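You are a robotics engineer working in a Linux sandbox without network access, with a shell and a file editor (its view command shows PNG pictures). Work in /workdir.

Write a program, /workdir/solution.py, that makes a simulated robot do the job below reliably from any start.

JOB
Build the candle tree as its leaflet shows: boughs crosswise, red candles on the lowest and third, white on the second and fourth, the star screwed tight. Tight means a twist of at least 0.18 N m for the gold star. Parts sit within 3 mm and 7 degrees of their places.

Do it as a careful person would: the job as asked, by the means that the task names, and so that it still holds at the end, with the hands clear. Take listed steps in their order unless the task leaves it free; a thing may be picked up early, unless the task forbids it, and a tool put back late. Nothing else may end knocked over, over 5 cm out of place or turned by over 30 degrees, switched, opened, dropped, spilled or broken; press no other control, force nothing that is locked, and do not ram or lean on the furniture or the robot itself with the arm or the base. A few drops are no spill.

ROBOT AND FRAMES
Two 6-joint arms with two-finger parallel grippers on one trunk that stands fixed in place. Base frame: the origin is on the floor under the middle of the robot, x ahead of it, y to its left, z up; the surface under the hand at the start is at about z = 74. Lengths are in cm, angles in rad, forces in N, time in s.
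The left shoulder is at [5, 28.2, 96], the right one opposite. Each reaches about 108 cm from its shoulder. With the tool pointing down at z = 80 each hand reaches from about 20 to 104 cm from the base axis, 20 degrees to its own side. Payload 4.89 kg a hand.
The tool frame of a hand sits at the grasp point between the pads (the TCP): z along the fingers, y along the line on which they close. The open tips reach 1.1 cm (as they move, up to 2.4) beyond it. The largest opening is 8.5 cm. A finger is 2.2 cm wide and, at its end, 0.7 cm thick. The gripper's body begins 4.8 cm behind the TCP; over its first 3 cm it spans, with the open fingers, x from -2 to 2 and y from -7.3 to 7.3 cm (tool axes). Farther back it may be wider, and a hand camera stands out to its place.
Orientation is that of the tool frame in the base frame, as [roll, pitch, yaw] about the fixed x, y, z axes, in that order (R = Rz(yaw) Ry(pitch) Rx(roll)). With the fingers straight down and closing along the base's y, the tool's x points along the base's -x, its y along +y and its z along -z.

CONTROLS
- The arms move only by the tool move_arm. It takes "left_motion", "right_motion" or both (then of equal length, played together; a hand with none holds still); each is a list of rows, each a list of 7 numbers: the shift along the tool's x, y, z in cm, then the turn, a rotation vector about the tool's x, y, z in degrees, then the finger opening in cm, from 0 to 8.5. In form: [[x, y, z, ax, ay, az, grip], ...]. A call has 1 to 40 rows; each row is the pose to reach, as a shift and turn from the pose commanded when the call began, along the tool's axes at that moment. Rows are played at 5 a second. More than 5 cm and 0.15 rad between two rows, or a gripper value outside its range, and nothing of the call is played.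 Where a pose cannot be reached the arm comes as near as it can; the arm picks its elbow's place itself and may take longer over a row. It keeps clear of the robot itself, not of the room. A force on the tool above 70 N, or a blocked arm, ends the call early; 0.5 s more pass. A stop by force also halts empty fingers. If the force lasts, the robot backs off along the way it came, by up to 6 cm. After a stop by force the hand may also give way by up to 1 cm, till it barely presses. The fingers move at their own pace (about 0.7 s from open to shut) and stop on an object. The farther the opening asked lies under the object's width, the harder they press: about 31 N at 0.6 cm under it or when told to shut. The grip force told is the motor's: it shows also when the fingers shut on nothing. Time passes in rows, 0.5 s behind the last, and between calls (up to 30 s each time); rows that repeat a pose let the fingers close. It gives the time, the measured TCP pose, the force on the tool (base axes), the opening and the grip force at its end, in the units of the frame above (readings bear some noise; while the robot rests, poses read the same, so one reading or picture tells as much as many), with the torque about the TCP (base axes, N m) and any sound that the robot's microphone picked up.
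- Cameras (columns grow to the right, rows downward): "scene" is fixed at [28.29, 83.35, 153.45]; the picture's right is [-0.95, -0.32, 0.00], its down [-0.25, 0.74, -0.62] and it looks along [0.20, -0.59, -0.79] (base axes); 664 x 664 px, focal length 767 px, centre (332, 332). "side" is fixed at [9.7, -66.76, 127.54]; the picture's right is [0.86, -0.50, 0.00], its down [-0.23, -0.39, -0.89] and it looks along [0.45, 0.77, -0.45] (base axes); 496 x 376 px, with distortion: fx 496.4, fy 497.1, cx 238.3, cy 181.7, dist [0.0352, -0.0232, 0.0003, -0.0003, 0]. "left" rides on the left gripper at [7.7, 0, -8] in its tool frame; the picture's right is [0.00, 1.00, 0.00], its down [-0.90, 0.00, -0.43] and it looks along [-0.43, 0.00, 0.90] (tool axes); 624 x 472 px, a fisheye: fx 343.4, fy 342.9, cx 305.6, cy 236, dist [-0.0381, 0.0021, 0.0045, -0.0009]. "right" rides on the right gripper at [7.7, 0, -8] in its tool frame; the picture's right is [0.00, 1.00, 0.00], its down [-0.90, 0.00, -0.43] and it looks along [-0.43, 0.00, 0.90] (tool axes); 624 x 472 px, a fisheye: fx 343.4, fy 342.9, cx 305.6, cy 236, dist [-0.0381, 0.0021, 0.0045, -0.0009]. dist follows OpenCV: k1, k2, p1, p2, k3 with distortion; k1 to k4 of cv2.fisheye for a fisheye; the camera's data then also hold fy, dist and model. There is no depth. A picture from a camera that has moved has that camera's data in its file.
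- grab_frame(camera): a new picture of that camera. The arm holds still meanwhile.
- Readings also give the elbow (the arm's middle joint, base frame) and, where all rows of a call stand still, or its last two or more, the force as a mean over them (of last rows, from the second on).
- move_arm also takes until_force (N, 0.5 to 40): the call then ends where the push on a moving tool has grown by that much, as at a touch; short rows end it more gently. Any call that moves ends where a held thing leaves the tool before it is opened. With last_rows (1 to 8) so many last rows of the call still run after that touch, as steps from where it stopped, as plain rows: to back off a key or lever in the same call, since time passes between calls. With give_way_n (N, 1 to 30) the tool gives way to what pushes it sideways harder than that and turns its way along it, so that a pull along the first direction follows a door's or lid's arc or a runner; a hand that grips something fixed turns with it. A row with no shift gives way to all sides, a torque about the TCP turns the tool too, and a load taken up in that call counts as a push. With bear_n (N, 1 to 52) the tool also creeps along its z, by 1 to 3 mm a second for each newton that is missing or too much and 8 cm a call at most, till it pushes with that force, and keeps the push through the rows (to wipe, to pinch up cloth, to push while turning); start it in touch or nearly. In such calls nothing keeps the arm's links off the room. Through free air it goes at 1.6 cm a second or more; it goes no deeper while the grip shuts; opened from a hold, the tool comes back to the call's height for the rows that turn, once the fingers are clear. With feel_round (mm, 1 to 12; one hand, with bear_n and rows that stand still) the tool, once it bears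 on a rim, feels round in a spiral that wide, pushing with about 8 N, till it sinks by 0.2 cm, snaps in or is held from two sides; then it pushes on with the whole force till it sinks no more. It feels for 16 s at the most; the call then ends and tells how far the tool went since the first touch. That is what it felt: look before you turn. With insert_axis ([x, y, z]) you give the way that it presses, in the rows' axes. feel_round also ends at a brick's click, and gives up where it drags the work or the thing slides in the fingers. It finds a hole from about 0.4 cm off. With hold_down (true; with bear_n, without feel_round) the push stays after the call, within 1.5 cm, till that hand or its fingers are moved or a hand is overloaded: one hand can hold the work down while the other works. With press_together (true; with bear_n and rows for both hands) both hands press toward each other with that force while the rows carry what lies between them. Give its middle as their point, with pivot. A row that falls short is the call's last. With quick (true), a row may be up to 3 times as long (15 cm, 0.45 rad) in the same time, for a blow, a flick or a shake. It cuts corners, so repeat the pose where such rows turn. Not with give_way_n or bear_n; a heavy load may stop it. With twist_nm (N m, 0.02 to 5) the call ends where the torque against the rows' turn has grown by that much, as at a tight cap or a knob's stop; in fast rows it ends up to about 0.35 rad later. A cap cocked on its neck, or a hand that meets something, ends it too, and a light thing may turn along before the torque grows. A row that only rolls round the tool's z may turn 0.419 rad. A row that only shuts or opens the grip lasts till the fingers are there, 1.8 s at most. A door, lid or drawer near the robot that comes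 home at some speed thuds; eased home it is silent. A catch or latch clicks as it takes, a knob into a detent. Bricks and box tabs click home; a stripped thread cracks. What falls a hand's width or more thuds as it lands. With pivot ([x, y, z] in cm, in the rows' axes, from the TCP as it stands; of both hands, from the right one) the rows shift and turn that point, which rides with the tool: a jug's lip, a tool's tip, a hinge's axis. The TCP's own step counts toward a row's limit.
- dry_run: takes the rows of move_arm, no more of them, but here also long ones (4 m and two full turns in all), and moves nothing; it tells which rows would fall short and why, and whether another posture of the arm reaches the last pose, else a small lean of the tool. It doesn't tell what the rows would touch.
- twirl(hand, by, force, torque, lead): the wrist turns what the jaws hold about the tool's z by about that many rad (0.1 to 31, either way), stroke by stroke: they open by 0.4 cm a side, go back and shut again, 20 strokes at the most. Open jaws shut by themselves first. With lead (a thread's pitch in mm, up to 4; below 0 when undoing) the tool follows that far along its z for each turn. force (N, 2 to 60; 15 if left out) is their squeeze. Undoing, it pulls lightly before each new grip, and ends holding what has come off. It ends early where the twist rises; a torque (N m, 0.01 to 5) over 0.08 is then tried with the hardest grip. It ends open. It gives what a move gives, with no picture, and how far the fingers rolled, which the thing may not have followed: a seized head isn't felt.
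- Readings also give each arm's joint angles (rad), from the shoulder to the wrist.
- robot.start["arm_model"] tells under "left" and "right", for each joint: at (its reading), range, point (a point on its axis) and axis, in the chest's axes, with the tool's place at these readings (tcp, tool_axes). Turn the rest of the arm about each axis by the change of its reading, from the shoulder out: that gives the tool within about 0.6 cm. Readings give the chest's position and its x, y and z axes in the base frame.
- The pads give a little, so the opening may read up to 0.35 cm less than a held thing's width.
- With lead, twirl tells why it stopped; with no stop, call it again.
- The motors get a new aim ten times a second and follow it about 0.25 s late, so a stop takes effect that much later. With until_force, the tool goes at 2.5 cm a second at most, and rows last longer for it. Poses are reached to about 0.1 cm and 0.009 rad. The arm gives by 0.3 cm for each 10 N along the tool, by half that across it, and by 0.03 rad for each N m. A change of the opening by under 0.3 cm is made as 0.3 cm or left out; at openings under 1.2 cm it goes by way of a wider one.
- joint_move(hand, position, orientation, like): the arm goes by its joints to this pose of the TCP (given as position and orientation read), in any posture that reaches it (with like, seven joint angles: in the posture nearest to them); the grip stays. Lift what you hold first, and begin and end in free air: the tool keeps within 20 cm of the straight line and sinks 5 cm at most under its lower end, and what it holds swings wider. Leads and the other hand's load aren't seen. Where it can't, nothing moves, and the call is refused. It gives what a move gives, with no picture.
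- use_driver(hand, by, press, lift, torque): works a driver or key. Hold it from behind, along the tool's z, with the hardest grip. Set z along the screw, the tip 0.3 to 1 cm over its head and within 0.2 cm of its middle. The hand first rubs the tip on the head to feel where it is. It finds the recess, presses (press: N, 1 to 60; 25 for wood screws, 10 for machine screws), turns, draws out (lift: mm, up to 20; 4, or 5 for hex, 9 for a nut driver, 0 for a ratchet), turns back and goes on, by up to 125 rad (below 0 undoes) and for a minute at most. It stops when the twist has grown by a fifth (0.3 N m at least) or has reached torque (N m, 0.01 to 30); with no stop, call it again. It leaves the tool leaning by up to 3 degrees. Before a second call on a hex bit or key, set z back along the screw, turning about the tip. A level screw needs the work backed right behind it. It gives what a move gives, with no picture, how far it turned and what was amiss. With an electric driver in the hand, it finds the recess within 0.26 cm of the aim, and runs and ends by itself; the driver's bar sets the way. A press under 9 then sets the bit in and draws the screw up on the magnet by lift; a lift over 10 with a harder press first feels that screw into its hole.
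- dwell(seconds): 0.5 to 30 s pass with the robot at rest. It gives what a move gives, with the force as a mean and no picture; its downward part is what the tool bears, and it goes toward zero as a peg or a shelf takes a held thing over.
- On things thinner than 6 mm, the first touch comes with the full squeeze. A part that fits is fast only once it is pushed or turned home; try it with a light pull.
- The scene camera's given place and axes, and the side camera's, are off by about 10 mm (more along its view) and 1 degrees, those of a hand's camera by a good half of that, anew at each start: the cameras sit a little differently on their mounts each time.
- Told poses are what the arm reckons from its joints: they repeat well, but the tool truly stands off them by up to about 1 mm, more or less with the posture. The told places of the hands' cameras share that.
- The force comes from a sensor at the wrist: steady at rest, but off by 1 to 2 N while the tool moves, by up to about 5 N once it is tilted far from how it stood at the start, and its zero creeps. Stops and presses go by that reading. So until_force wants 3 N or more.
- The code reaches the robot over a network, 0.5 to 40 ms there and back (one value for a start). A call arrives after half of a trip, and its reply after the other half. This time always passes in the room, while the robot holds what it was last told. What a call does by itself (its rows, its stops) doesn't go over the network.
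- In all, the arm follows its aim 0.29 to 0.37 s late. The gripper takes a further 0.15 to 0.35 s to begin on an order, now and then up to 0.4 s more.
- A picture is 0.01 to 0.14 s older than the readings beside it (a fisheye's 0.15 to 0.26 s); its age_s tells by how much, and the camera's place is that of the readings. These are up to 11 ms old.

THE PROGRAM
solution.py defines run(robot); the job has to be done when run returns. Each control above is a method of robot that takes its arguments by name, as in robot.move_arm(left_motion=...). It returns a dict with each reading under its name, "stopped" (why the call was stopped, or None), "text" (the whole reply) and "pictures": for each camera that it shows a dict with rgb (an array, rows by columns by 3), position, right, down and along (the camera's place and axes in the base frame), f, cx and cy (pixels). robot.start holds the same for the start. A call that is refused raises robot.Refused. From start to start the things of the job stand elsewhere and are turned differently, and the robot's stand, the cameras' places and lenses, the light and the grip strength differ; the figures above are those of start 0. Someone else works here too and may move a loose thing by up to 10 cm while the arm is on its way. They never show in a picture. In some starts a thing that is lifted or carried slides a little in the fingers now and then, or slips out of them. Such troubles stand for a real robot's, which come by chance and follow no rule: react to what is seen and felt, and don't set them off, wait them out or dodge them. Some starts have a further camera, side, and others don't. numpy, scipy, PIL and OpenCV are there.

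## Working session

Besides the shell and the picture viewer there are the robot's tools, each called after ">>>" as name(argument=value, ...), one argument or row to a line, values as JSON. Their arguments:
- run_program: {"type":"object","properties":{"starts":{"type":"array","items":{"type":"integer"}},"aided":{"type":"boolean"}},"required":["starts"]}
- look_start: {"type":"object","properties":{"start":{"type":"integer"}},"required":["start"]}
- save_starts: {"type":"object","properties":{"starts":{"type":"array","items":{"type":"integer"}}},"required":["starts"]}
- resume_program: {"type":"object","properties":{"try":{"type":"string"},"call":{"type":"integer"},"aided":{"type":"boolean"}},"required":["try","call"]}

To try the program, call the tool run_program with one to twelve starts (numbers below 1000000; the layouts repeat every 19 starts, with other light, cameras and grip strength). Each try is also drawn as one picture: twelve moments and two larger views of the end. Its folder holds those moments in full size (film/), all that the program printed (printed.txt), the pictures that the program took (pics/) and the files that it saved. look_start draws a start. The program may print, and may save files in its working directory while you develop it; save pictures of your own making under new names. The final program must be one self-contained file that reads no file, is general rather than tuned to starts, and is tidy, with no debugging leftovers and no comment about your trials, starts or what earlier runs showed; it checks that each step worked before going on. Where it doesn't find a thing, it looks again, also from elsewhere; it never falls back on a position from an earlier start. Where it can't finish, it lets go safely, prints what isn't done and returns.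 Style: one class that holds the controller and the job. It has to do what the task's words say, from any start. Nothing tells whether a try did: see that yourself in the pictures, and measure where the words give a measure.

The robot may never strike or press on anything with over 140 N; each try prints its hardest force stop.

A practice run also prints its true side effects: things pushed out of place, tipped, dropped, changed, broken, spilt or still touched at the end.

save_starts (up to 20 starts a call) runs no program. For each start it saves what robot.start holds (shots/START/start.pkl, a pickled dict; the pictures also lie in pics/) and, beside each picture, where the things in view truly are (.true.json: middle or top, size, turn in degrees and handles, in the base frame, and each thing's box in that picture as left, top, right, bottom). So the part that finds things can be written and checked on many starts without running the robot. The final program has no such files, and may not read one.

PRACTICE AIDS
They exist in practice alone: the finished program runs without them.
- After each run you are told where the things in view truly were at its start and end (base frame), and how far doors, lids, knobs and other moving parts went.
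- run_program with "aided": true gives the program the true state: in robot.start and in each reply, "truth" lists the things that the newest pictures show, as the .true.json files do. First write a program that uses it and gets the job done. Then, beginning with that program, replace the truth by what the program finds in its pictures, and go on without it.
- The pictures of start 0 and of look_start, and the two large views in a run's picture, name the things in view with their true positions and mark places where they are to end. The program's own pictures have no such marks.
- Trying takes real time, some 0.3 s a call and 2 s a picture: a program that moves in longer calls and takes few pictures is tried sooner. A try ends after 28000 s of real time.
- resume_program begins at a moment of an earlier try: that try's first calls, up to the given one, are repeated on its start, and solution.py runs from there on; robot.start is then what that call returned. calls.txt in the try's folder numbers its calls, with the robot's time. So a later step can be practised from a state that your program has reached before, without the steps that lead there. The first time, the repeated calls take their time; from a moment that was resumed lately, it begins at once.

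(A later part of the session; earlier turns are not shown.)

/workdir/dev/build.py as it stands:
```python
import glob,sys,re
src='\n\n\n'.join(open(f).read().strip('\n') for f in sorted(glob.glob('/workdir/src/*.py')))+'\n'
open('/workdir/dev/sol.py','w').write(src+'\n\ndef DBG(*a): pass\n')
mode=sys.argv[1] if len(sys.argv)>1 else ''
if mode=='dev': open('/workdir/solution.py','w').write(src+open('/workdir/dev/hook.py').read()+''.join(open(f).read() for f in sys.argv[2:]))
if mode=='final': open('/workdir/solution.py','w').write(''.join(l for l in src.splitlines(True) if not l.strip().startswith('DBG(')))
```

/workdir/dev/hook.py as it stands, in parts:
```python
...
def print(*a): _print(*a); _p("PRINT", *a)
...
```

```bash
cd /workdir && cat > solution.py <<'E'
def run(robot):
    print("\n".join(l for l in robot.start["text"].split("\n") if not l.startswith(("left", "chest", "right_j", "right_e", "right j"))))
    r = robot.grab_frame(camera="side")
    for t in r.get("truth", []):
        if t["centre"][2] > 77.5: print(t["name"], t["centre"], t["yaw"], t["tilt"])
E
```

```text
(no output)
```

>>> resume_program(
  try="036_start35",
  call=413,
  aided=true,
)

```text
start 35: the program ran to its end; ended at 707 s after 1 calls; force stops 0; side effects: tr bead1 is still touched; picture: runs/039_start35/film.png
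truly, at the start (base frame, cm): red tree stand middle [53.6, 10.6, 85.5], turned -2.0 degrees; longest green bough middle [56.2, 38.3, 74.6], turned -4.0 degrees; red candle middle [50.2, -19.2, 77.3], turned 119.0 degrees; red candle middle [56.3, -20.9, 77.3], turned 119.0 degrees; wooden bead middle [43.6, -32.8, 75.2], turned 160.0 degrees; long green bough middle [42.6, 45.6, 74.6], turned 4.0 degrees; white candle middle [54.6, -27.1, 77.3], turned 119.0 degrees; white candle middle [60.7, -28.8, 77.3], turned 119.0 degrees; wooden bead middle [75.5, -21.2, 75.2], turned 131.0 degrees; middle green bough middle [64.3, 22.1, 74.6], turned -92.0 degrees; red candle middle [56.8, -31.0, 77.3], turned 119.0 degrees; red candle middle [54.2, -17.0, 77.3], turned 119.0 degrees; wooden bead middle [52.3, -0.9, 75.2], turned -41.0 degrees; short green bough middle [42.0, 11.7, 74.6], turned -88.0 degrees; white candle middle [52.4, -23.1, 77.3], turned 119.0 degrees; white candle middle [58.5, -24.9, 77.3], turned 119.0 degrees
truly, at the end (base frame, cm): red tree stand middle [53.6, 10.6, 85.5], turned -2.0 degrees; longest green bough middle [53.6, 10.6, 77.8], turned 89.0 degrees; red candle middle [50.3, -19.0, 77.3], turned 119.0 degrees; red candle middle [56.4, -20.8, 77.3], turned 119.0 degrees; wooden bead middle [43.6, -32.8, 75.2], turned 160.0 degrees; long green bough middle [53.6, 10.6, 81.5], turned 179.0 degrees; white candle middle [61.9, 3.1, 74.7], turned 45.0 degrees; white candle middle [44.2, 10.8, 83.9], turned -141.0 degrees; wooden bead middle [53.5, 10.6, 87.6], turned 72.0 degrees; middle green bough middle [53.6, 10.6, 85.2], turned 88.0 degrees; red candle middle [53.4, -0.8, 80.2], turned 132.0 degrees; red candle middle [53.9, 22.0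, 80.2], turned 133.0 degrees; wooden bead middle [62.0, -11.0, 75.2], turned -43.0 degrees; short green bough middle [37.9, -5.0, 74.6], turned -43.0 degrees; white candle middle [52.5, -23.0, 77.3], turned 119.0 degrees; white candle middle [58.6, -24.7, 77.3], turned 119.0 degrees
clock: 706.6
right_position: [52.65, 10.64, 88.92]
right_orientation: [3.138, 0.635, 3.101]
right_ft_force: [2.7, -1.0, -0.5]
right_ft_torque: [0.11, 0.21, 0.11]
right_width: 2.88
right_finger_force: 32.3
red tree stand [53.6, 10.6, 85.5] -2.0 0
longest green bough [53.6, 10.6, 77.8] 89.0 0
long green bough [53.6, 10.6, 81.5] 179.0 0
white candle [44.2, 10.8, 83.9] -141.0 0
wooden bead [53.5, 10.6, 87.6] 72.0 0
middle green bough [53.6, 10.6, 85.2] 88.0 0
red candle [53.4, -0.8, 80.2] 132.0 0
red candle [53.9, 22.0, 80.2] 133.0 0
```

>>> resume_program(
  try="036_start35",
  call=410,
  aided=true,
)

```text
start 35: the program ran to its end; ended at 700 s after 1 calls; force stops 0; side effects: tr bead1 is still touched; picture: runs/040_start35/film.png
truly, at the start (base frame, cm): red tree stand middle [53.6, 10.6, 85.5], turned -2.0 degrees; longest green bough middle [56.2, 38.3, 74.6], turned -4.0 degrees; red candle middle [50.2, -19.2, 77.3], turned 119.0 degrees; red candle middle [56.3, -20.9, 77.3], turned 119.0 degrees; wooden bead middle [43.6, -32.8, 75.2], turned 160.0 degrees; long green bough middle [42.6, 45.6, 74.6], turned 4.0 degrees; white candle middle [54.6, -27.1, 77.3], turned 119.0 degrees; white candle middle [60.7, -28.8, 77.3], turned 119.0 degrees; wooden bead middle [75.5, -21.2, 75.2], turned 131.0 degrees; middle green bough middle [64.3, 22.1, 74.6], turned -92.0 degrees; red candle middle [56.8, -31.0, 77.3], turned 119.0 degrees; red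 candle middle [54.2, -17.0, 77.3], turned 119.0 degrees; wooden bead middle [52.3, -0.9, 75.2], turned -41.0 degrees; short green bough middle [42.0, 11.7, 74.6], turned -88.0 degrees; white candle middle [52.4, -23.1, 77.3], turned 119.0 degrees; white candle middle [58.5, -24.9, 77.3], turned 119.0 degrees
truly, at the end (base frame, cm): red tree stand middle [53.6, 10.6, 85.6], turned -2.0 degrees; longest green bough middle [53.6, 10.6, 77.8], turned 89.0 degrees; red candle middle [50.3, -19.0, 77.3], turned 119.0 degrees; red candle middle [56.4, -20.8, 77.3], turned 119.0 degrees; wooden bead middle [43.6, -32.8, 75.2], turned 160.0 degrees; long green bough middle [53.6, 10.6, 81.5], turned 177.0 degrees; white candle middle [63.0, 10.2, 83.9], turned 177.0 degrees; white candle middle [44.2, 11.0, 83.9], turned -138.0 degrees; wooden bead middle [53.5, 10.6, 95.7], turned 72.0 degrees; middle green bough middle [53.6, 10.6, 85.2], turned 88.0 degrees; red candle middle [53.4, -0.8, 80.2], turned 132.0 degrees; red candle middle [53.9, 22.1, 80.2], turned 133.0 degrees; wooden bead middle [62.0, -11.0, 75.2], turned -43.0 degrees; short green bough middle [37.9, -5.0, 74.6], turned -43.0 degrees; white candle middle [52.5, -23.0, 77.3], turned 119.0 degrees; white candle middle [58.6, -24.7, 77.3], turned 119.0 degrees
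clock: 700.5
right_position: [52.61, 10.64, 96.97]
right_orientation: [3.138, 0.639, 3.101]
right_ft_force: [6.1, -2.7, 0.6]
right_ft_torque: [0.14, 0.14, 0.16]
right_width: 2.88
right_finger_force: 32.3
red tree stand [53.6, 10.6, 85.6] -2.0 0
longest green bough [53.6, 10.6, 77.8] 89.0 0
long green bough [53.6, 10.6, 81.5] 177.0 0
white candle [63.0, 10.2, 83.9] 177.0 0
white candle [44.2, 11.0, 83.9] -138.0 0
wooden bead [53.5, 10.6, 95.7] 72.0 0
middle green bough [53.6, 10.6, 85.2] 88.0 0
red candle [53.4, -0.8, 80.2] 132.0 0
red candle [53.9, 22.1, 80.2] 133.0 0
```

>>> resume_program(
  try="036_start35",
  call=412,
  aided=true,
)

```text
start 35: the program ran to its end; ended at 705 s after 1 calls; force stops 0; side effects: tr bead1 is still touched; picture: runs/041_start35/film.png
truly, at the start (base frame, cm): red tree stand middle [53.6, 10.6, 85.5], turned -2.0 degrees; longest green bough middle [56.2, 38.3, 74.6], turned -4.0 degrees; red candle middle [50.2, -19.2, 77.3], turned 119.0 degrees; red candle middle [56.3, -20.9, 77.3], turned 119.0 degrees; wooden bead middle [43.6, -32.8, 75.2], turned 160.0 degrees; long green bough middle [42.6, 45.6, 74.6], turned 4.0 degrees; white candle middle [54.6, -27.1, 77.3], turned 119.0 degrees; white candle middle [60.7, -28.8, 77.3], turned 119.0 degrees; wooden bead middle [75.5, -21.2, 75.2], turned 131.0 degrees; middle green bough middle [64.3, 22.1, 74.6], turned -92.0 degrees; red candle middle [56.8, -31.0, 77.3], turned 119.0 degrees; red candle middle [54.2, -17.0, 77.3], turned 119.0 degrees; wooden bead middle [52.3, -0.9, 75.2], turned -41.0 degrees; short green bough middle [42.0, 11.7, 74.6], turned -88.0 degrees; white candle middle [52.4, -23.1, 77.3], turned 119.0 degrees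; white candle middle [58.5, -24.9, 77.3], turned 119.0 degrees
truly, at the end (base frame, cm): red tree stand middle [53.6, 10.6, 85.5], turned -2.0 degrees; longest green bough middle [53.6, 10.6, 77.8], turned 89.0 degrees; red candle middle [50.3, -19.0, 77.3], turned 119.0 degrees; red candle middle [56.4, -20.8, 77.3], turned 119.0 degrees; wooden bead middle [43.6, -32.8, 75.2], turned 160.0 degrees; long green bough middle [53.6, 10.6, 81.5], turned 179.0 degrees; white candle middle [61.9, 3.1, 74.7], turned 45.0 degrees; white candle middle [44.2, 10.8, 83.9], turned -141.0 degrees; wooden bead middle [53.5, 10.6, 88.9], turned 72.0 degrees; middle green bough middle [53.6, 10.6, 85.2], turned 88.0 degrees; red candle middle [53.4, -0.8, 80.2], turned 132.0 degrees; red candle middle [53.9, 22.0, 80.2], turned 133.0 degrees; wooden bead middle [62.0, -11.0, 75.2], turned -43.0 degrees; short green bough middle [37.9, -5.0, 74.6], turned -43.0 degrees; white candle middle [52.5, -23.0, 77.3], turned 119.0 degrees; white candle middle [58.6, -24.7, 77.3], turned 119.0 degrees
clock: 705.4
right_position: [52.64, 10.64, 90.14]
right_orientation: [3.138, 0.635, 3.101]
right_ft_force: [2.7, -1.2, -0.1]
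right_ft_torque: [0.15, 0.24, 0.12]
right_width: 2.88
right_finger_force: 32.3
red tree stand [53.6, 10.6, 85.5] -2.0 0
longest green bough [53.6, 10.6, 77.8] 89.0 0
long green bough [53.6, 10.6, 81.5] 179.0 0
white candle [44.2, 10.8, 83.9] -141.0 0
wooden bead [53.5, 10.6, 88.9] 72.0 0
middle green bough [53.6, 10.6, 85.2] 88.0 0
red candle [53.4, -0.8, 80.2] 132.0 0
red candle [53.9, 22.0, 80.2] 133.0 0
```

```bash
cd /workdir && python dev/resume.py runs/036_start35/snap13_518.pkl && tail -3 solution.py | cut -c1-200; cat dev/show.sh; grep -n "PRINT" runs/036_start42/log.txt runs/036_start49/log.txt runs/036_start36/log.txt runs/036_start48/log.txt
```

```text
TreeBuilder.prepare = _prepare
_add = TreeBuilder.add
TreeBuilder.add = lambda self, *a: _L.done.pop(0) if _L.done else _add(self, *a)
#!/bin/bash
# show.sh run from-pattern count [mv]
X='^    fit\|^    look\|^     \|^    bough'; [ -z "$4" ] && X="$X\|^    mv"
grep -v "$X" /workdir/runs/$1/log.txt | awk -v n=${5:-1} "/$2/{p++} p>=n" | sed 's/np.float64//g; s/array//g; s/  */ /g; s/PRINT Trying again: /!!/' | awk '!/cand .*\(0\.[0-3]/' | cut -c1-165 | head -$3
runs/036_start42/log.txt:155:PRINT Trying again: the left hand was stopped on its way.
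runs/036_start42/log.txt:198:PRINT Trying again: the stand is not where it was.
runs/036_start42/log.txt:1204:PRINT The candle tree is built and its star is tight.
runs/036_start49/log.txt:162:PRINT Trying again: the stand is not where it was.
runs/036_start49/log.txt:1178:PRINT Trying again: the star does not go onto the stud.
runs/036_start49/log.txt:1249:PRINT Trying again: the star does not go onto the stud.
runs/036_start49/log.txt:1320:PRINT Trying again: the star does not go onto the stud.
runs/036_start49/log.txt:1415:PRINT Trying again: the star does not go onto the stud.
runs/036_start49/log.txt:1486:PRINT Trying again: the star does not go onto the stud.
runs/036_start49/log.txt:1557:PRINT Trying again: the star does not go onto the stud.
runs/036_start49/log.txt:1820:PRINT The candle tree is built and its star is tight.
runs/036_start36/log.txt:279:PRINT Trying again: something is in the way of the left hand.
runs/036_start36/log.txt:1287:PRINT The candle tree is built and its star is tight.
runs/036_start48/log.txt:210:PRINT Trying again: something is in the way of the left hand.
runs/036_start48/log.txt:1352:PRINT The candle tree is built and its star is tight.
```

>>> resume_program(
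  try="036_start35",
  call=518,
)

```text
start 35: the program ran to its end; ended at 1667 s after 494 calls; force stops 0; side effects: none; picture: runs/042_start35/film.png
truly, at the start (base frame, cm): red tree stand middle [53.6, 10.6, 85.5], turned -2.0 degrees; longest green bough middle [56.2, 38.3, 74.6], turned -4.0 degrees; red candle middle [50.2, -19.2, 77.3], turned 119.0 degrees; red candle middle [56.3, -20.9, 77.3], turned 119.0 degrees; wooden bead middle [43.6, -32.8, 75.2], turned 160.0 degrees; long green bough middle [42.6, 45.6, 74.6], turned 4.0 degrees; white candle middle [54.6, -27.1, 77.3], turned 119.0 degrees; white candle middle [60.7, -28.8, 77.3], turned 119.0 degrees; wooden bead middle [75.5, -21.2, 75.2], turned 131.0 degrees; middle green bough middle [64.3, 22.1, 74.6], turned -92.0 degrees; red candle middle [56.8, -31.0, 77.3], turned 119.0 degrees; red candle middle [54.2, -17.0, 77.3], turned 119.0 degrees; wooden bead middle [52.3, -0.9, 75.2], turned -41.0 degrees; short green bough middle [42.0, 11.7, 74.6], turned -88.0 degrees; white candle middle [52.4, -23.1, 77.3], turned 119.0 degrees; white candle middle [58.5, -24.9, 77.3], turned 119.0 degrees
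truly, at the end (base frame, cm): red tree stand middle [53.6, 10.6, 85.5], turned -2.0 degrees; longest green bough middle [53.6, 10.6, 77.8], turned 89.0 degrees; red candle middle [53.3, 3.2, 87.6], turned 177.0 degrees; red candle middle [53.9, 18.0, 87.6], turned 177.0 degrees; wooden bead middle [53.6, 10.6, 90.7], turned -18.0 degrees; long green bough middle [53.6, 10.6, 81.5], turned 178.0 degrees; white candle middle [63.0, 10.3, 83.9], turned 12.0 degrees; white candle middle [44.2, 10.9, 83.9], turned -142.0 degrees; wooden bead middle [53.5, 10.7, 87.0], turned 71.0 degrees; middle green bough middle [53.6, 10.6, 85.2], turned 87.0 degrees; red candle middle [53.3, -0.8, 80.2], turned 132.0 degrees; red candle middle [53.9, 22.0, 80.2], turned 133.0 degrees; wooden bead middle [53.6, 10.6, 94.4], turned 44.0 degrees; short green bough middle [53.6, 10.6, 88.9], turned -3.0 degrees; white candle middle [59.0, 10.3, 91.3], turned 116.0 degrees; white candle middle [48.2, 10.9, 91.3], turned 145.0 degrees
Trying again: the bead is not where it was.
Trying again: there is no room to mount the white candle as it is held.
Trying again: the 22 cm bough does not show on the tree.
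Trying again: the 22 cm bough does not show on the tree.
Trying again: the 22 cm bough does not show on the tree.
Trying again: the 22 cm bough does not show on the tree.
Trying again: the 22 cm bough does not show on the tree.
Trying again: the 22 cm bough does not show on the tree.
The candle tree is built and its star is tight.
```

```bash
cd /workdir && bash dev/show.sh 042_start35 "staryaw" 110 | grep -v "^stroke\|twist"
```

```text
staryaw 177.33 -2.02 [0.82, 0.82, 0.81, 0.81, 0.81, 0.38, 0.38, 0.42, 0.43, 0.8, 0.82, 0.8]
 tree [ 0. -0.01] 0.71 true None
sits red candle [-0.01 0. -0.03 0.1 -0.42 0.01] 0.89 0.00
sits red candle [-0. -0. 0.1 -0.07 -0.21 -0. ] 0.94 0.00
sits white candle [ 0.01 -0. 0.07 -0.07 0.58 0.01] 0.81 0.00
sits white candle [-0.01 0.01 -0.08 -0.84 -0.7 0. ] 0.22 0.00
sits red candle [-0. 0. 0.02 -0.05 0.04 -0.18] 0.96 0.00
sits red candle [-0. 0.01 0.05 -0.23 -0.31 -0.03] 0.95 0.00
sits white candle [-0.02 -0. 0.15 -0.18 -0.13 0.03] 0.88 0.00
sits white candle [ 0.02 0.02 0.15 -0.24 -0.2 0.02] 0.75 0.00
sits white candle [-0.01 -0. -0.21 0.45 -0.49 0.05] 0.27 0.00
 cand white candle True [68.25 19.5 ] (0.41, 0.0)
 cand white candle False [62. 3.] (1.0, 0.0)
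 cand white candle False [36.75 52.75] (0.64, 0.0)
stock [] cpu 27
plan white candle 0 None
locate white candle 1.00 0.00 1.00
locate white candle 0.96 0.00 0.94
closed white candle None [ 0.7 -0.8 0.1] 33.00
held [ 0. -0. -0. 0. -0. -0.] 0.00 true None
pass [-0.06 0.01 0. 0.05 1.07 -0.01] 0.55
pass [ 0. -0.02 0.06 -0.16 0.37 -0.03] 0.50
closed white candle None [ 1. 1. -0.4] 32.80
!!there is no room to mount the white candle as it is held.
plan white candle 48 ('left', 3.53, [([38.33, -7.69, 5.53, -8.85, 21.05, 45.52]), ([63.48, 10.29, 12.52, 0.53, 21.98, -1.88])])
locate white candle 0.72 0.00 0.82
locate white candle 0.75 0.00 0.65
closed white candle None [ 0.6 -1. -0.6] 32.90
 tree [0.05 0.03] 0.87 true None
held [-0.02 0.02 0.02 0.01 0.36 0. ] 0.67 true None
!!the 22 cm bough does not show on the tree.
 tree [-0. 0.01] 0.86 true None
held [-0.02 0.02 -0.02 0.01 0.18 0. ] 0.67 true None
!!the 22 cm bough does not show on the tree.
 tree [-0.01 -0.01] 0.87 true None
held [ 0.02 0.02 0.05 0.01 -0.21 0. ] 0.69 true None
!!the 22 cm bough does not show on the tree.
 cand white candle True [59. 31.25] (0.78, 0.0)
 cand white candle True [ 70.5 -15.5] (0.4, 0.0)
 cand white candle True [68.75 26.75] (0.4, 0.0)
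stock [] cpu 35
plan white candle 24 ('left', 1.89, [([59.43, 31.08, 5.31, 0.04, 22. , -0.23]), ([ 63.52, 10.2 , 12.52, 3.44, 22.04, -16.44])])
locate white candle 0.82 0.00 0.70
locate white candle 0.69 0.00 0.63
closed white candle None [ 0.2 -1.1 0.5] 32.50
 tree [-0. -0.01] 0.86 true None
held [ 0.11 0.01 -0.02 0.01 -1.58 0. ] 0.57 true None
!!the 22 cm bough does not show on the tree.
 tree [-0.01 0.01] 0.86 true None
held [ 0.03 0.02 -0.01 0.01 -0.37 0. ] 0.48 true None
!!the 22 cm bough does not show on the tree.
 tree [ 0.01 -0.01] 0.86 true None
held [ 0.01 0.01 0.01 0.01 -0.12 0. ] 0.42 true None
!!the 22 cm bough does not show on the tree.
plan white candle 44 ('right', 1.87, [([62.02, -8.05, 5.28, 0.04, 0.02, 13.23]), ([ 63.07, 10.34, 12.66, 0.55, -0.31, 178.16])])
locate white candle 0.80 0.00 0.86
locate white candle 0.77 0.00 0.71
closed white candle None [ 0.9 -1.2 0.1] 32.60
 tree [-0.04 -0.09] 0.91 true None
held [-0.04 0.03 -0.03 0.02 0.49 0. ] 0.77 true None
planted [0. 0. 0.] [0.03 0. 0.55 0.28 0.24 0.25] []
sits white candle [ 0.01 0.01 0.13 0.15 0.45 -0. ] 0.91 0.00
ADDED white candle None stand None t 1634 cpu 38
 tree [0.01 0.08] 0.76 true None
sits red candle [-0. -0. -0.03 0.26 -0.37 0. ] 0.96 0.00
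sits red candle [ 0. -0. 0.08 -0.02 -0.17 0.03] 0.92 0.00
sits white candle [ 0.01 -0. 0.01 0.14 0.71 0.02] 0.79 0.00
sits red candle [-0.01 -0.01 0.06 -0.16 -0.38 -0.1 ] 0.96 0.00
sits red candle [-0.01 0. 0.08 -0.45 -0.53 -0.08] 0.94 0.00
sits white candle [-0.02 -0.01 0.18 -0.28 -0.13 -0.07] 0.88 0.00
sits white candle [ 0.01 0. 0.14 -0.64 -0.1 -0.07] 0.76 0.00
sits white candle [ 0. -0.01 0.14 0.27 -0.04 0.01] 0.74 0.00
PRINT The candle tree is built and its star is tight.
MEM 287
```

```bash
cd /workdir && cat src/4_fit.py
```

```text
# ---------------------------------------------------------------- finding and measuring parts

def ramp(values, zero, one):
    return np.clip((values - zero) / (one - zero), 0, 1)


def colour_map(view, colour):
    """How well each pixel matches a paint, from 0 to 255. In the shade, green loses its hue."""
    if colour not in view.maps:
        warm, yellow, light = chroma(view.rgb)
        warm, yellow = warm - view.tint[0], yellow - view.tint[1]
        shade = 0.7 * ramp(light - np.percentile(light[::4, ::4], 70), -0.9, -1.2) * ramp(warm, 0.2, 0.08)
        match = {"green": lambda: np.maximum(ramp(warm, -0.18, -0.3), shade) * ramp(yellow, -0.42, -0.3),
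                 "red": lambda: ramp(warm - 0.8 * yellow, 0.25, 0.42) * ramp(warm, -0.05, 0.05),
                 "gold": lambda: ramp(yellow - 0.6 * abs(warm), 0.2, 0.38),
                 "white": lambda: (ramp(yellow + 0.5 * warm, -0.04, -0.14) * ramp(abs(warm + 0.1), 0.22, 0.16)
                                   * ramp(light, 3.6, 4.0)),
                 "wood": lambda: ramp(abs(warm - 0.08), 0.34, 0.24) * ramp(abs(yellow - 0.15), 0.4, 0.27),
                 "any": lambda: np.ones_like(warm)}[colour]()
        view.maps[colour] = (255 * match).astype(np.uint8)
    return view.maps[colour]


def crossing(planes, eye, points):
    """Where sight lines enter a convex piece, 1 being at the points; infinite where they miss it."""
    rate = (points - eye) @ planes[:, :3].T
    rate[abs(rate) < 1e-9] = 1e-9
    at = -(planes[:, :3] @ eye + planes[:, 3]) / rate
    enter, leave = np.where(rate < 0, at, 0).max(1), np.where(rate > 0, at, np.inf).min(1)
    return np.where(enter < leave, enter, np.inf)


def along_loop(loop, eye, spacing):
    """Points at even angles of sight along a closed line, and the line's direction there."""
    corners = np.vstack([loop, loop[:1]])
    steps = np.linspace(0, len(loop), 8 * len(loop) + 1)

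    def at(places):
        return np.stack([np.interp(places, np.arange(len(corners)), axis) for axis in corners.T], 1)

    arc = np.r_[0, norm(np.diff(unit(at(steps) - eye), axis=0), axis=1).cumsum()]
    count = max(6, int(arc[-1] / spacing))
    places = np.interp((np.arange(count) + 0.5) * arc[-1] / count, arc, steps)
    return at(places), unit(np.diff(corners, axis=0))[np.minimum(places.astype(int), len(loop) - 1)]


def visible_edges(view, part, others, floor):
    """Points on a part's outline and marks that a view can see: place, outward normal in the picture, paint."""
    pose = part.pose
    eye = apply(inv(pose), view.pose[:3, 3])
    loops = [(mark, "mark") for mark in part.marks]
    for item in part.pieces:
        sight = unit(item.points - eye)
        ahead = unit(sight.mean(0))
        flat = sight @ np.linalg.svd(ahead[None])[2][1:].T / np.maximum(sight @ ahead, 0.02)[:, None]
        loops.append((item.points[cv2.convexHull(flat.astype(np.float32), returnPoints=False)[:, 0]], item.colour))
    points, tangents, inner, colours = [], [], [], []
    for loop, colour in loops:
        places, ways = along_loop(loop, eye, 3.5 / view.focal[0])
        points.append(places)
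        tangents.append(ways)
        inner.append(unit(loop.mean(0) - places))
        colours += [colour] * len(places)
    points, tangents, inner, colours = np.vstack(points), np.vstack(tangents), np.vstack(inner), np.array(colours)
    world = apply(pose, points)
    pixels = project(view, world)
    normals = unit(project(view, apply(pose, points + 0.01 * tangents)) - pixels)[:, ::-1] * (1, -1)
    normals *= -np.sign((normals * (project(view, apply(pose, points + 0.01 * inner)) - pixels)).sum(1))[:, None]
    keep = (sample(view.free, pixels) == 255) & (world[:, 2] > floor)
    near = 1 - 0.15 / norm(points - eye, axis=1)
    for other in [part] + others:
        local, local_eye = apply(inv(other.pose), world), apply(inv(other.pose), view.pose[:3, 3])
        sight = unit(local - local_eye)
        for item in other.pieces:
            toward = item.centre - local_eye
            close = keep & (toward @ toward - (sight @ toward) ** 2 < (item.radius + 0.2) ** 2)
            if close.any():
                enter = crossing(item.planes + (0, 0, 0, 0.01 if other is part else -0.1), local_eye, local[close])
                keep[close] = (enter > near[close]) & ~(np.isfinite(enter) & (colours[close] == item.colour))
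    return points[keep], normals[keep], colours[keep]


def find_edges(view, pixels, normals, colours, reach):
    """For each point the offset along its normal of the likeliest edge, and how distinct that is (0 to 1)."""
    offsets = np.arange(-reach - 3, reach + 4)
    lines = pixels[:, None] + offsets[:, None] * normals[:, None]
    across = normals[:, None, ::-1] * (1, -1)
    profile = sum(sample(view.rgb, lines + k * across).astype(float) for k in (-1, 0, 1)) / 3
    slope = norm(profile[:, 4:-2] - profile[:, 2:-4], axis=2) / (profile.mean((1, 2))[:, None] + 30)
    slope = np.pad(slope, ((0, 0), (1, 1)), constant_values=9.0)
    paint = np.ones(lines.shape[:2])
    for colour in set(colours) - {"mark"}:
        paint[colours == colour] = sample(colour_map(view, colour), lines[colours == colour]) / 255
    inside, outside = np.maximum(paint[:, :-6], paint[:, 1:-5]), paint[:, 6:]
    strength = slope[:, 1:-1]
    merit = np.sqrt(strength) * (0.15 + 0.2 * inside + np.maximum(inside - outside, 0))
    merit *= (strength >= slope[:, :-2]) & (strength > slope[:, 2:])
    merit *= np.exp(-(offsets[3:-3] / reach) ** 2)
    rows, best = np.arange(len(pixels)), merit.argmax(1)
    before, peak, after = (slope[rows, best + k] for k in range(3))
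    fraction = np.clip((after - before) / (2 * np.maximum(2 * peak - before - after, 1e-6)), -0.5, 0.5)
    distinct = ramp(peak, 0.04, 0.22) * (merit[rows, best] > 0) * (0.4 + 0.6 * inside[rows, best])
    return best - reach + fraction, distinct


def fit(part, pose, views, spread, others=(), floor=-1.0, pivot=shift()):
    """Moves a pose till the part's edges lie on those in the pictures.

    `spread` is the expected error along and about the axes of `pivot`, a frame on the part. Gives the
    pose, the share of the visible edges that were found, and the same share for the marks alone."""
    tries = [align(part, pose, views, spread, others, floor, pivot, reaches)
             for reaches in ((8, 6, 4, 3, 3), (40, 30, 20, 14, 9, 6, 4, 3), (3, 3, 3))]
    best = max(tries, key=lambda result: result.score + 0.02 * (result is tries[0]))
    DBG("fit", part, pose, views, best, others, floor)
    return best


def align(part, pose, views, spread, others, floor, pivot, reaches):
    def moved(change):
        return pose @ pivot @ motion(change) @ inv(pivot)

    spread = np.r_[spread, 0.7]  # the last unknown is a common widening of the outline, in pixels
    state = np.zeros(7)
    for reach in reaches:
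        change = (state * spread)[:6]
        now, nudged = moved(change), [moved(change + step) for step in 0.01 * np.eye(6)]
        slopes, offsets, distinct, marked = [], [], [], []
        for view in views:
            hiding = list(others) + [load for load in view.loads if load.skin is not part.skin]
            points, normals, colours = visible_edges(view, placed(part, now), hiding, floor)
            if len(points) < 6:
                continue
            pixels = project(view, apply(now, points))
            offset, weight = find_edges(view, pixels, normals, colours, reach)
            columns = [((project(view, apply(near, points)) - pixels) * normals).sum(1) / 0.01 for near in nudged]
            slopes.append(np.stack(columns + [colours != "mark"], 1) * spread)
            offsets.append(offset - slopes[-1][:, 6] * state[6])
            distinct.append(weight)
            marked.append(colours == "mark")
        if sum(map(len, offsets)) < 12:
            return Record(pose=pose, score=0.0, marks=0.0)
        slopes, offsets, distinct, marked = map(np.concatenate, (slopes, offsets, distinct, marked))
        step = np.zeros(7)
        for scale in reach * np.array([1.0, 0.5, 0.25, 0.2]):
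            weights = distinct / (1 + ((offsets - slopes @ step) / scale) ** 2) / 3
            step = np.linalg.solve(slopes.T * weights @ slopes + np.eye(7), slopes.T * weights @ offsets - state)
        state += step
    misses = abs(offsets - slopes @ step)
    bevel = np.maximum(1, 0.08 * norm(slopes[:, :3] / spread[:3], axis=1))  # from close by, a mark is a band
    return Record(pose=moved((state * spread)[:6]), score=(distinct * ramp(misses, 2, 1)).mean(),
                  marks=(distinct * ramp(misses / bevel, 2, 1))[marked].sum() / max(1, marked.sum()))


def cells(points):
    """Rows and columns of points in a plan map."""
    index = np.round((np.asarray(points)[..., :2] - (AREA[0], AREA[2])) / CELL).astype(int)
    return np.clip(index[..., 0], 0, PLAN[0] - 1), np.clip(index[..., 1], 0, PLAN[1] - 1)


def top_map(parts):
    """Plan map of the parts' heights; far below the table where there is none."""
    tops = np.full(PLAN, -99, np.float32)
    for part in parts:
        points = apply(part.pose, part.skin)
        np.maximum.at(tops, cells(points), points[:, 2].astype(np.float32))
    return tops


def evidence(views, heights, region):
    """Plan maps of how well the views agree that there is a surface with each paint."""
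    rows, cols = np.nonzero(region)
    padding = -len(rows) % 100 + 100
    rows, cols = np.pad(rows, (0, padding)).reshape(100, -1), np.pad(cols, (0, padding)).reshape(100, -1)
    maps = {colour: np.zeros(PLAN, np.float32) for colour in ("green", "red", "white", "gold", "wood")}
    for level, colours in ((0.9, maps), (4.0, ("red", "white")), (heights[rows, cols] - 0.5, maps)):
        surface = grid(CELL)[rows, cols]
        surface[..., 2] = level
        total, sums = np.full(rows.shape, 0.05), dict.fromkeys(colours, 0.0)
        for view in views:
            pixels, seen = plan_view(view, surface)
            weight = seen * np.square(unit(surface - view.pose[:3, 3])[..., 2]) ** 2
            total += weight
            for colour in colours:
                sums[colour] += weight * sample(colour_map(view, colour), pixels) / 255
        for colour in colours:
            maps[colour][rows, cols] = np.maximum(maps[colour][rows, cols], sums[colour] / total * (total > 0.8))
    return maps


def candidates(part, rest, plan, allowed, count):
    """Spots at which the outline of a resting part best fits a plan map of its paint."""
    points = apply(rest, part.skin)[:, :2]
    half = int((norm(points, axis=1).max() + 1.5) / CELL)
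    shape = np.zeros((2 * half + 1,) * 2, np.float32)
    shape[tuple((np.round(points / CELL).astype(int) + half).T)] = 1
    border = cv2.dilate(shape, disc(1.25)) - cv2.dilate(shape, disc(0.5))
    template = shape / shape.sum() - border / border.sum()
    period = 360 if lean(rest) > 45 else 180 if part.kind in ("bough", "star", "tree") else 1
    best, best_yaw = np.zeros(PLAN, np.float32), np.zeros(PLAN)
    for yaw in range(0, period, 3 if part.kind in ("bough", "tree") else 12):
        turned = cv2.warpAffine(template, cv2.getRotationMatrix2D((half, half), yaw, 1), template.shape)
        match = cv2.filter2D(plan, -1, turned, borderType=cv2.BORDER_CONSTANT)
        best_yaw[match > best] = yaw
        best = np.maximum(best, match)
    spots = []
    best *= allowed
    while len(spots) < count and best.max() > 0.2:
        row, col = np.unravel_index(best.argmax(), PLAN)
        spots.append(shift(AREA[0] + row * CELL, AREA[2] + col * CELL) @ turn(z=best_yaw[row, col]))
        best[cv2.dilate(top_map([placed(part, spots[-1] @ rest)]), disc(1.5)) > 0] = 0
    return spots


def nearest_views(views, point, count):
    seeing = [view for view in views if sample(view.free, project(view, [point]))[0] == 255]
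    return sorted(seeing, key=lambda view: norm(view.pose[:3, 3] - point))[:count]


def believable(part, result, expected=False):
    """Whether a fit shows the part. Less is asked where it is expected than in a search."""
    ease = 0.7 if expected else 1.0
    marked = part.kind == "bough" or (part.kind == "bead" and lean(result.pose) < 45)
    return (result.score > ease * (0.72 if part.colour in ("red", "green") and part.kind != "stand" else 0.55)
            and (result.marks > ease * 0.78 or not marked))


def measure_loose(part, pose, views, others):
    """Fits a loose part. One that lies flat, or stands upright, is taken to do so exactly."""
    standing = part.kind == "candle" and lean(pose) < 45
    floor = pose[2, 3] + 1.5 if standing else -1
    free = fit(part, pose, views, (0.7, 0.7, 0.7, 6, 6, 6), others, floor=floor)
    foot = RACK_FLOOR if standing and free.pose[2, 3] > RACK_FLOOR / 2 else 0
    if lean(free.pose) < 12 and free.pose[2, 3] < foot + 1:
        level = shift(*middle(placed(part, free.pose))[:2], foot) @ turn(z=bearing(free.pose[:, 0]))
        flat = fit(part, level, views, (0.5, 0.5, 0.005, 0.01, 0.01, 4), others, floor=floor)
        if flat.score > free.score - 0.1:
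            return flat
    return free


def read_scene(views):
    """What a set of views from above shows: relief, paints, and where low things such as parts may be."""
    measured = relief(views)
    heights = filled(measured)
    ground = cv2.morphologyEx(heights, cv2.MORPH_OPEN, disc(2.75))
    maps = evidence(views, heights, cv2.dilate(measured, disc(5)) >= 0)
    maps["wood"] *= ramp(heights - ground, 0.9, 1.8) * ramp(heights - ground, 4.6, 3.8)
    maps["red and green"] = np.minimum(maps["red"] + maps["green"], 1)
    from_tall = CELL * ndimage.distance_transform_edt(cv2.erode(heights, disc(1.75)) < 8)
    low = (cv2.dilate(measured, disc(1)) >= 0) & (from_tall > np.where(cv2.dilate(ground, disc(1.5)) > 2.75, 8, 3.5))
    return Record(views=views, measured=measured, peaks=cv2.dilate(heights, disc(0.5)), ground=ground, maps=maps,
                  low=low)


def detect(wanted, known, scene):
    """Gives a pose to each of the wanted parts that the scene shows, apart from the known parts."""
    known = list(known)
    for name in dict.fromkeys(part.name for part in wanted):
        missing = [part for part in wanted if part.name == name]
        model = missing[0]
        for rest in model.rests:
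            if not missing:
                break
            standing = lean(rest) < 45
            racked = standing and model.kind == "candle"
            yaws = ({"stand": (0, 30, 60), "tree": (0, 90)} if standing
                    else {"bead": range(0, 180, 20), "candle": (0, 180)})
            taken = cv2.dilate(top_map(known), disc(0.5)) > 0
            results = []
            allowed = scene.peaks > 2 if model.kind == "tree" else scene.low & (scene.peaks >= 1.2 * racked)
            for spot in candidates(model, rest, scene.maps[model.colour] * ~taken, allowed, len(missing) + 4):
                under = scene.ground[cells(spot[:3, 3])]
                lifts = [RACK_FLOOR] if racked else [0] + [under - 0.3] * int(1.2 < under < 4)
                near = nearest_views(scene.views, spot[:3, 3] + (0, 0, 2), 5)
                others = [part for part in known if apart(part.pose, spot) < 20]
                fits = [measure_loose(model, shift(z=lift) @ spot @ turn(z=yaw) @ rest, near, others)
                        for lift in lifts for yaw in yaws.get(model.kind, (0,))]
                DBG("cand", name, standing, spot[:2, 3], max((round(f.score, 2), round(f.marks, 2)) for f in fits))
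                results += [result for result in fits if believable(model, result)
                            and -0.7 < apply(result.pose, model.skin)[:, 2].min() < max(lifts) + 1.6]
            for result in sorted(results, key=lambda result: -result.score):
                centre = middle(placed(model, result.pose))
                if missing and all(norm(centre - middle(part)) > 2.5 for part in known if part.colour == model.colour):
                    missing[0].pose = result.pose
                    known.append(missing.pop(0))
```

```bash
cd /workdir && cat src/5_plan.py; bash dev/show.sh 036_start49 "plan star" 75
```

```text
# ---------------------------------------------------------------- reach, clearance and grasps

MARGINS = (0.0, 0.25, 0.5, 0.75, 1.25, 2.0, 3.0)
LINK_RADIUS = 7.0
BODY = np.vstack([box_points((6.2, -1.7, -11.5), (9.9, 1.7, -8.2), 0.6),
                  box_points((2, -1.5, -12), (7, 1.5, -9.5), 0.8), box_points((-5.6, -2.2, -12), (-2, 2.2, -8.4), 0.6),
                  circle(2.8, -8.3), *(circle(4.0, z) for z in np.arange(-19, -8, 1.0))])
HAND_EXTREMES = np.array([CAMERA + (1, 0, -2), (0, 5, -6), (0, -5, -6), (0, 0, 0), (-4, 0, -10), (0, 0, -15)])
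PARKED = {hand: shift(37, 6 + 57 * SIDE[hand], 38) @ pointing() for hand in HANDS}


def arm_geometry(model, chest):
    """The lengths and offsets of an arm, from the robot's own model of it.

    `neighbour` is to hold the other, parked arm; `barred` collects places of the wrist that proved out of reach."""
    points, side = np.array(model["point"]), np.array(model["axis"][1])
    lateral = (points - points[0]) @ side
    flat = points - np.outer(lateral, side)
    return Record(base=apply(chest, points[0]), neighbour=np.full((1, 3), 1e3), barred=[],
                  upper_offset=lateral[1], forearm_offset=lateral[3], wrist_offset=lateral[5],
                  upper=norm(flat[3] - flat[1]), fore=norm(flat[4] - flat[3]),
                  link=abs((points[6] - points[5]) @ model["axis"][5]),
                  hand=(model["tcp"] - points[5]) @ model["tool_axes"][2])


def posture(arm, tool):
    """How an arm stands, elbow up, for a pose of its tool, and how awkward that is (infinite if impossible)."""
    axis = tool[:3, 2]
    wrist = tool[:3, 3] - arm.hand * axis
    radius = max(norm((wrist - arm.base)[:2]), 15.0)
    heading = bearing(wrist - arm.base) - np.degrees(np.arcsin(arm.wrist_offset / radius))
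    ahead, side, up = turn(z=heading)[:3, :3].T
    link = unit(np.cross(axis, side))
    knuckle = wrist - arm.link * link
    out, rise = (knuckle - arm.base) @ ahead, (knuckle - arm.base) @ up
    stretch = np.hypot(out, rise)
    roll = np.degrees(np.arctan2(np.cross(link, tool[:3, 0]) @ axis, -link @ tool[:3, 0]))
    slope = np.arctan2(rise, out) + np.arccos(np.clip(
        (stretch ** 2 + arm.upper ** 2 - arm.fore ** 2) / (2 * stretch * arm.upper), -1, 1))
    elbow = arm.base + arm.forearm_offset * side + arm.upper * (np.cos(slope) * ahead + np.sin(slope) * up)
    joints = [wrist + 5 * axis, wrist, knuckle, knuckle + (arm.forearm_offset - arm.wrist_offset) * side, elbow]
    links = np.linspace(joints[:-1], joints[1:], 5).reshape(-1, 3)
    berth = min(cdist(links, arm.neighbour).min() - 13, cdist(apply(tool, HAND_EXTREMES), arm.neighbour).min() - 11)
    spare = min((stretch - 18) / 10, (arm.upper + arm.fore - 1.5 - stretch) / 6, (169 - abs(roll)) / 10,
                (0.9 - abs(axis @ side)) / 0.1, berth / 3, *(norm(wrist - place) - 1.5 for place in arm.barred))
    return Record(twist=heading + roll, strain=np.inf if spare < 0 or out < 10 else max(0.0, 1 - spare),
                  links=links, elbow=elbow, side=side)


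def upper_arm(arm, tool):
    """Points along an arm's upper link and in the joint housings at its ends."""
    stance = posture(arm, tool)
    offset = arm.upper_offset * stance.side
    ends = np.array([arm.base, stance.elbow - arm.forearm_offset * stance.side]) + offset
    return np.vstack([np.linspace(*ends, 12), ends + np.outer((2, 6), unit(offset))])


def raised(arm, tool, height):
    """The tool's pose raised to a height, or as far as the arm reaches."""
    poses = (at_height(tool, z) for z in np.arange(height, tool[2, 3], -2))
    return next((pose for pose in poses if posture(arm, pose).strain < np.inf), tool)


def between(arm, start, goal, step, step_angle):
    """Poses on the way from one to another. The tool rolls the way round that the wrist allows."""
    ends = []
    for pose in (start, goal):
        swing = unit(np.cross((0, 0, -1), pose[:3, 2])) * (180 - lean(pose))
        twist, near = bearing(-(turn(*-swing) @ pose)[:, 0]), posture(arm, pose).twist
        ends.append(np.r_[pose[:3, 3], swing, near + wrap(twist - near)])
    change = ends[1] - ends[0]
    count = int(max(norm(change[:3]) / step, (norm(change[3:6]) + abs(change[6])) / step_angle)) + 1
    return [motion(state[:6]) @ pointing(state[6]) for state in np.linspace(*ends, count + 1)[1:]]


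def trace(arm, stops, step, step_angle):
    """Poses on the way from the first stop through all the others."""
    return [pose for start, goal in zip(stops, stops[1:]) for pose in between(arm, start, goal, step, step_angle)]


@functools.lru_cache(maxsize=None)
def hand_points(width):
    """Points on the fingers, and on the rest of the hand."""
    boxes = finger_boxes(width)
    return (np.vstack([box_points(*box, 0.4) for box in boxes[:4]]),
            np.vstack([box_points(*box, 0.7) for box in boxes[4:]] + [BODY]))


def obstacle_maps(clutter, parts):
    """Plan maps of the height of all things, widened by each of the margins and by an arm's thickness."""
    heights = np.maximum(clutter, top_map(parts))
    maps = [cv2.dilate(heights, disc(margin)) for margin in MARGINS]
    return np.stack(maps + [cv2.dilate(maps[-1], disc(LINK_RADIUS - MARGINS[-1]))], -1)


def gap(maps, points, headroom):
    """The widest margin that the points keep from all things; below zero if they touch one."""
    clear = (points[:, 2:] - maps[cells(points)][:, :-1]).min(0) > 0.05 + headroom * np.array(MARGINS)
    return MARGINS[clear.sum() - 1] if clear[0] else -1.0


def hazard(arm, tool, width, maps):
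    """Cost of a pose of the tool: zero in the open, infinite if it is out of reach or touches something."""
    stance = posture(arm, tool)
    if stance.strain == np.inf:
        return np.inf
    fingers, rest = (apply(tool, points) for points in hand_points(round(width, 1)))
    if (fingers[:, 2].min() < 0.08 or rest[:, 2].min() < 1
            or (stance.links[:, 2] - LINK_RADIUS < np.maximum(maps[cells(stance.links)][:, -1], 0)).any()):
        return np.inf
    finger_gap, rest_gap = gap(maps, fingers, 0), gap(maps, rest, 0.6)
    if finger_gap < 0 or rest_gap < 0.5:
        return np.inf
    return stance.strain + 0.6 / (0.25 + min(finger_gap, 1.25)) - 0.4 + 1.5 / rest_gap - 0.5


def twins(part):
    """Changes of pose that leave a part looking the same."""
    spins = [turn(z=yaw) for yaw in range(0, 360, {"bead": 15, "candle": 15, "stand": 90}.get(part.kind, 180))]
    return spins + [shift(z=BEAD_HEIGHT) @ turn(x=180) @ spin for spin in spins if part.kind == "bead"]


def grasps(part, purpose):
    """Ways to hold a part, to "mount" it, to "pass" it to the other hand or only to "shift" it on the table.

    Boughs and beads are held aslant, so that the hand can follow them down beside the post."""
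    def from_the_side(z, slope, depth):
        return [(abs(tilt) / 50, shift(z=z) @ turn(y=slope + tilt) @ turn(z=flip) @ shift(z=-depth - abs(tilt) / 90))
                for flip in (0, 180) for tilt in tilts]

    tilts = (0, -25, 25) if purpose == "shift" else (0,)
    if part.kind == "bough":
        holds, rolls = [(0.3, 0, 0), (0.1, 2.6, 30), (0.4, 1.5, 36), (1.0, 4.4, 21), (2.5, 6.2, 10)], (0,)
        if purpose == "shift":
            holds = [(abs(back) / 5 + abs(tilt) / 100, back, tilt) for back in (0, -3.5, 3.5, -7, 7) for tilt in tilts]
            rolls = (0, -10, 10)
        width, ways = 3.0, [(cost + abs(roll) / 10,
                             shift(-back, 0, 0.6) @ turn(x=roll) @ shift(z=2.3) @ pointing(0, -tilt))
                            for cost, back, tilt in holds for roll in rolls if abs(back) < part.length / 2]
    elif part.kind == "bead":
        width, ways = 3.0, [(tilt / 200, shift(z=1.35) @ pointing(0, -tilt) @ shift(z=-depth))
                            for tilt, depth in ((0, 1.5), (20, 1.7), (38, 1.88))]
        ways += from_the_side(1.25, 90, 1.4) * (purpose == "shift")
    elif part.kind == "stand":
        width, ways = 1.2, [(z / 10, shift(z=z) @ pointing(0, -40) @ shift(z=-1.2)) for z in (6, 9, 12)]
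    elif purpose != "mount" and lying(part):
        width, ways = (2.7, from_the_side(0.5, 83.3, 1.4)) if part.kind == "star" else (1.3, from_the_side(1.1, 90, 1.95))
    elif part.kind == "candle":
        width, ways = 1.3, [(abs(tilt) / 20, shift(z=4.1) @ pointing(0, tilt) @ shift(z=-1.3)) for tilt in (0, -22, 22)]
    else:
        width, ways = 1.0, [(0, shift(z=5.5) @ pointing(90))]
    return [Record(cost=cost + extra, tool=tool, width=width, opening=width + room)
            for cost, tool in ways for room, extra in ((1.6, 0), (0.8, 0.5))]


def grasp_options(arm, part, pose, grasp, maps, changes):
    """The part's twin poses at which this grasp is possible, cheapest first, as (cost, pose)."""
    options = []
    for change in changes:
        tool = pose @ change @ grasp.tool
        if lean(tool) > 118 and abs(tool[2, 1]) < 0.3:
            cost = hazard(arm, tool, grasp.opening, maps)
            if cost < np.inf:
                cost += min(max(posture(arm, at_height(tool, z)).strain for z in (tool[2, 3] + 4, STUD_TOP + 8)), 3)
                options.append((cost + abs(bearing(-tool[:, 0])) / 600 + 3 * abs(tool[2, 1]), pose @ change))
    return sorted(options, key=lambda option: option[0])
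plan star 0 None
locate star 0.87 0.62 0.86
locate star 0.89 0.90 0.94
closed star None [ 0.4 0.4 -0.3] 44.20
held [ 0.01 0.03 -0.01 0. -0.58 -0. ] 0.93 true None
pass [-0.31 0.06 0.02 -0.09 -0.54 -0.16] 0.76
pass [-0.01 -0.01 0.07 0.05 0.3 0.26] 0.78
closed star None [-2.4 -2.4 1.2] 44.00
 tree [-0.1 -0.03] 0.90 true None
held [-0.03 -0.06 -0.05 -0.77 0.02 -0. ] 0.80 true None
 tree [0.01 0. ] 0.86 true None
star down True [0. 0. 0.] 23.38 [-1. 0.3 0.4]
star down True [0.1 0. 0. ] 23.48 [-1.5 0.2 0.1]
star down True [0.05 0.09 0. ] 23.52 [-1. 0.5 1. ]
star down True [-0.05 0.09 0. ] 23.51 [-1.1 0.7 0.6]
star down True [-0.1 0. 0. ] 23.02 [-0.3 0.4 0.3]
star down True [-0.05 -0.09 0. ] 22.47 [-0.5 1.2 -1.2]
star down True [ 0.05 -0.09 0. ] 22.50 [-2.1 0.8 0.7]
star down True [0.2 0. 0. ] 23.52 [-2.5 0.5 1.3]
star down True [0.14 0.14 0. ] 23.47 [-1.5 -0.6 0.6]
star down True [0. 0.2 0. ] 23.45 [-0.2 -0.3 0.9]
star down True [-0.14 0.14 0. ] 23.40 [-0.7 0.1 0.7]
star down True [-0.2 0. 0. ] 23.52 [-0.6 -0.1 0.6]
star down True [-0.14 -0.14 0. ] 22.49 [0.6 2.4 1.7]
star down True [-0. -0.2 0. ] 22.53 [-2. 3.7 0.7]
star down True [ 0.14 -0.14 0. ] 23.45 [-1.8 0.9 0.5]
!!the star does not go onto the stud.
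 tree [-0.03 0.02] 0.89 true None
held [-0.02 -0.05 -0.05 -0.65 0.02 -0. ] 0.84 true None
 tree [0.01 0.02] 0.85 true None
star down True [0. 0. 0.] 22.43 [-1.4 -1.1 0.7]
star down True [0.1 0. 0. ] 23.36 [-3.6 -0.2 1.3]
star down True [0.05 0.09 0. ] 23.34 [-1. -0.5 0.8]
star down True [-0.05 0.09 0. ] 23.32 [-1.8 -0.7 0.8]
star down True [-0.1 0. 0. ] 22.43 [-1.7 0.2 -1.3]
star down True [-0.05 -0.09 0. ] 23.29 [-2.4 0.6 -0.5]
star down True [ 0.05 -0.09 0. ] 23.41 [-1.1 0.2 -0.1]
star down True [0.2 0. 0. ] 23.46 [-1.7 0.3 1. ]
star down True [0.14 0.14 0. ] 23.39 [-0.6 0.1 0.5]
star down True [0. 0.2 0. ] 23.49 [-1.2 0.4 0.3]
star down True [-0.14 0.14 0. ] 23.36 [-0.5 0.5 0.7]
star down True [-0.2 0. 0. ] 22.44 [ 0.5 -0.1 0.5]
star down True [-0.14 -0.14 0. ] 23.34 [-0.6 0.5 1.4]
star down True [-0. -0.2 0. ] 23.40 [-1.1 0.8 0.8]
star down True [ 0.14 -0.14 0. ] 23.39 [-1.6 1. 0. ]
!!the star does not go onto the stud.
 tree [0.05 0.07] 0.88 true None
held [-0.02 -0.17 -0.16 -2.23 0.02 -0. ] 0.71 true None
 tree [-0. 0.01] 0.88 true None
star down True [0. 0. 0.] 23.66 [-1.3 0.2 1. ]
star down True [0.1 0. 0. ] 23.66 [-0.6 -0.5 1. ]
star down True [0.05 0.09 0. ] 23.64 [-1.6 0.1 0.1]
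star down True [-0.05 0.09 0. ] 23.45 [-0.9 0.8 -0.7]
star down True [-0.1 0. 0. ] 23.60 [-0.8 0. -0.2]
star down True [-0.05 -0.09 0. ] 23.65 [-1.4 -0.4 1. ]
star down True [ 0.05 -0.09 0. ] 23.65 [-0.9 0. -0.1]
star down True [0.2 0. 0. ] 23.63 [-0.9 0.1 0.8]
star down True [0.14 0.14 0. ] 22.70 [-1.3 0.6 0.4]
star down True [0. 0.2 0. ] 22.68 [-0.6 -0.5 1. ]
star down True [-0.14 0.14 0. ] 23.55 [-0.6 0. 0.1]
star down True [-0.2 0. 0. ] 23.67 [-1.6 -0.4 0.8]
star down True [-0.14 -0.14 0. ] 23.63 [-0.4 0.2 1. ]
star down True [-0. -0.2 0. ] 23.67 [-1.8 0.1 0.6]
star down True [ 0.14 -0.14 0. ] 23.66 [-1.2 -0.8 1. ]
!!the star does not go onto the stud.
plan star 8 ('left', -0.18, [([ 50.02, 6.95, 6.07, 0.05, 0.15, -59.11]), ([ 63.94, 22.3 , 27.2 , -0. , -0. , -103.93])])
locate star 0.89 0.00 0.90
locate star 0.89 0.00 0.91
closed star None [-0.6 -0.1 1.2] 43.40
 tree [-0.08 -0.01] 0.91 true None
held [-0.04 -0.14 -0.11 -1.82 0.03 -0. ] 0.73 true None
 tree [0. 0.01] 0.87 true None
star down True [0. 0. 0.] 23.37 [-0.6 0.3 1.3]
star down True [0.1 0. 0. ] 23.50 [-0.5 0. 0.9]
star down True [0.05 0.09 0. ] 23.45 [-0.5 -0.8 1. ]
```

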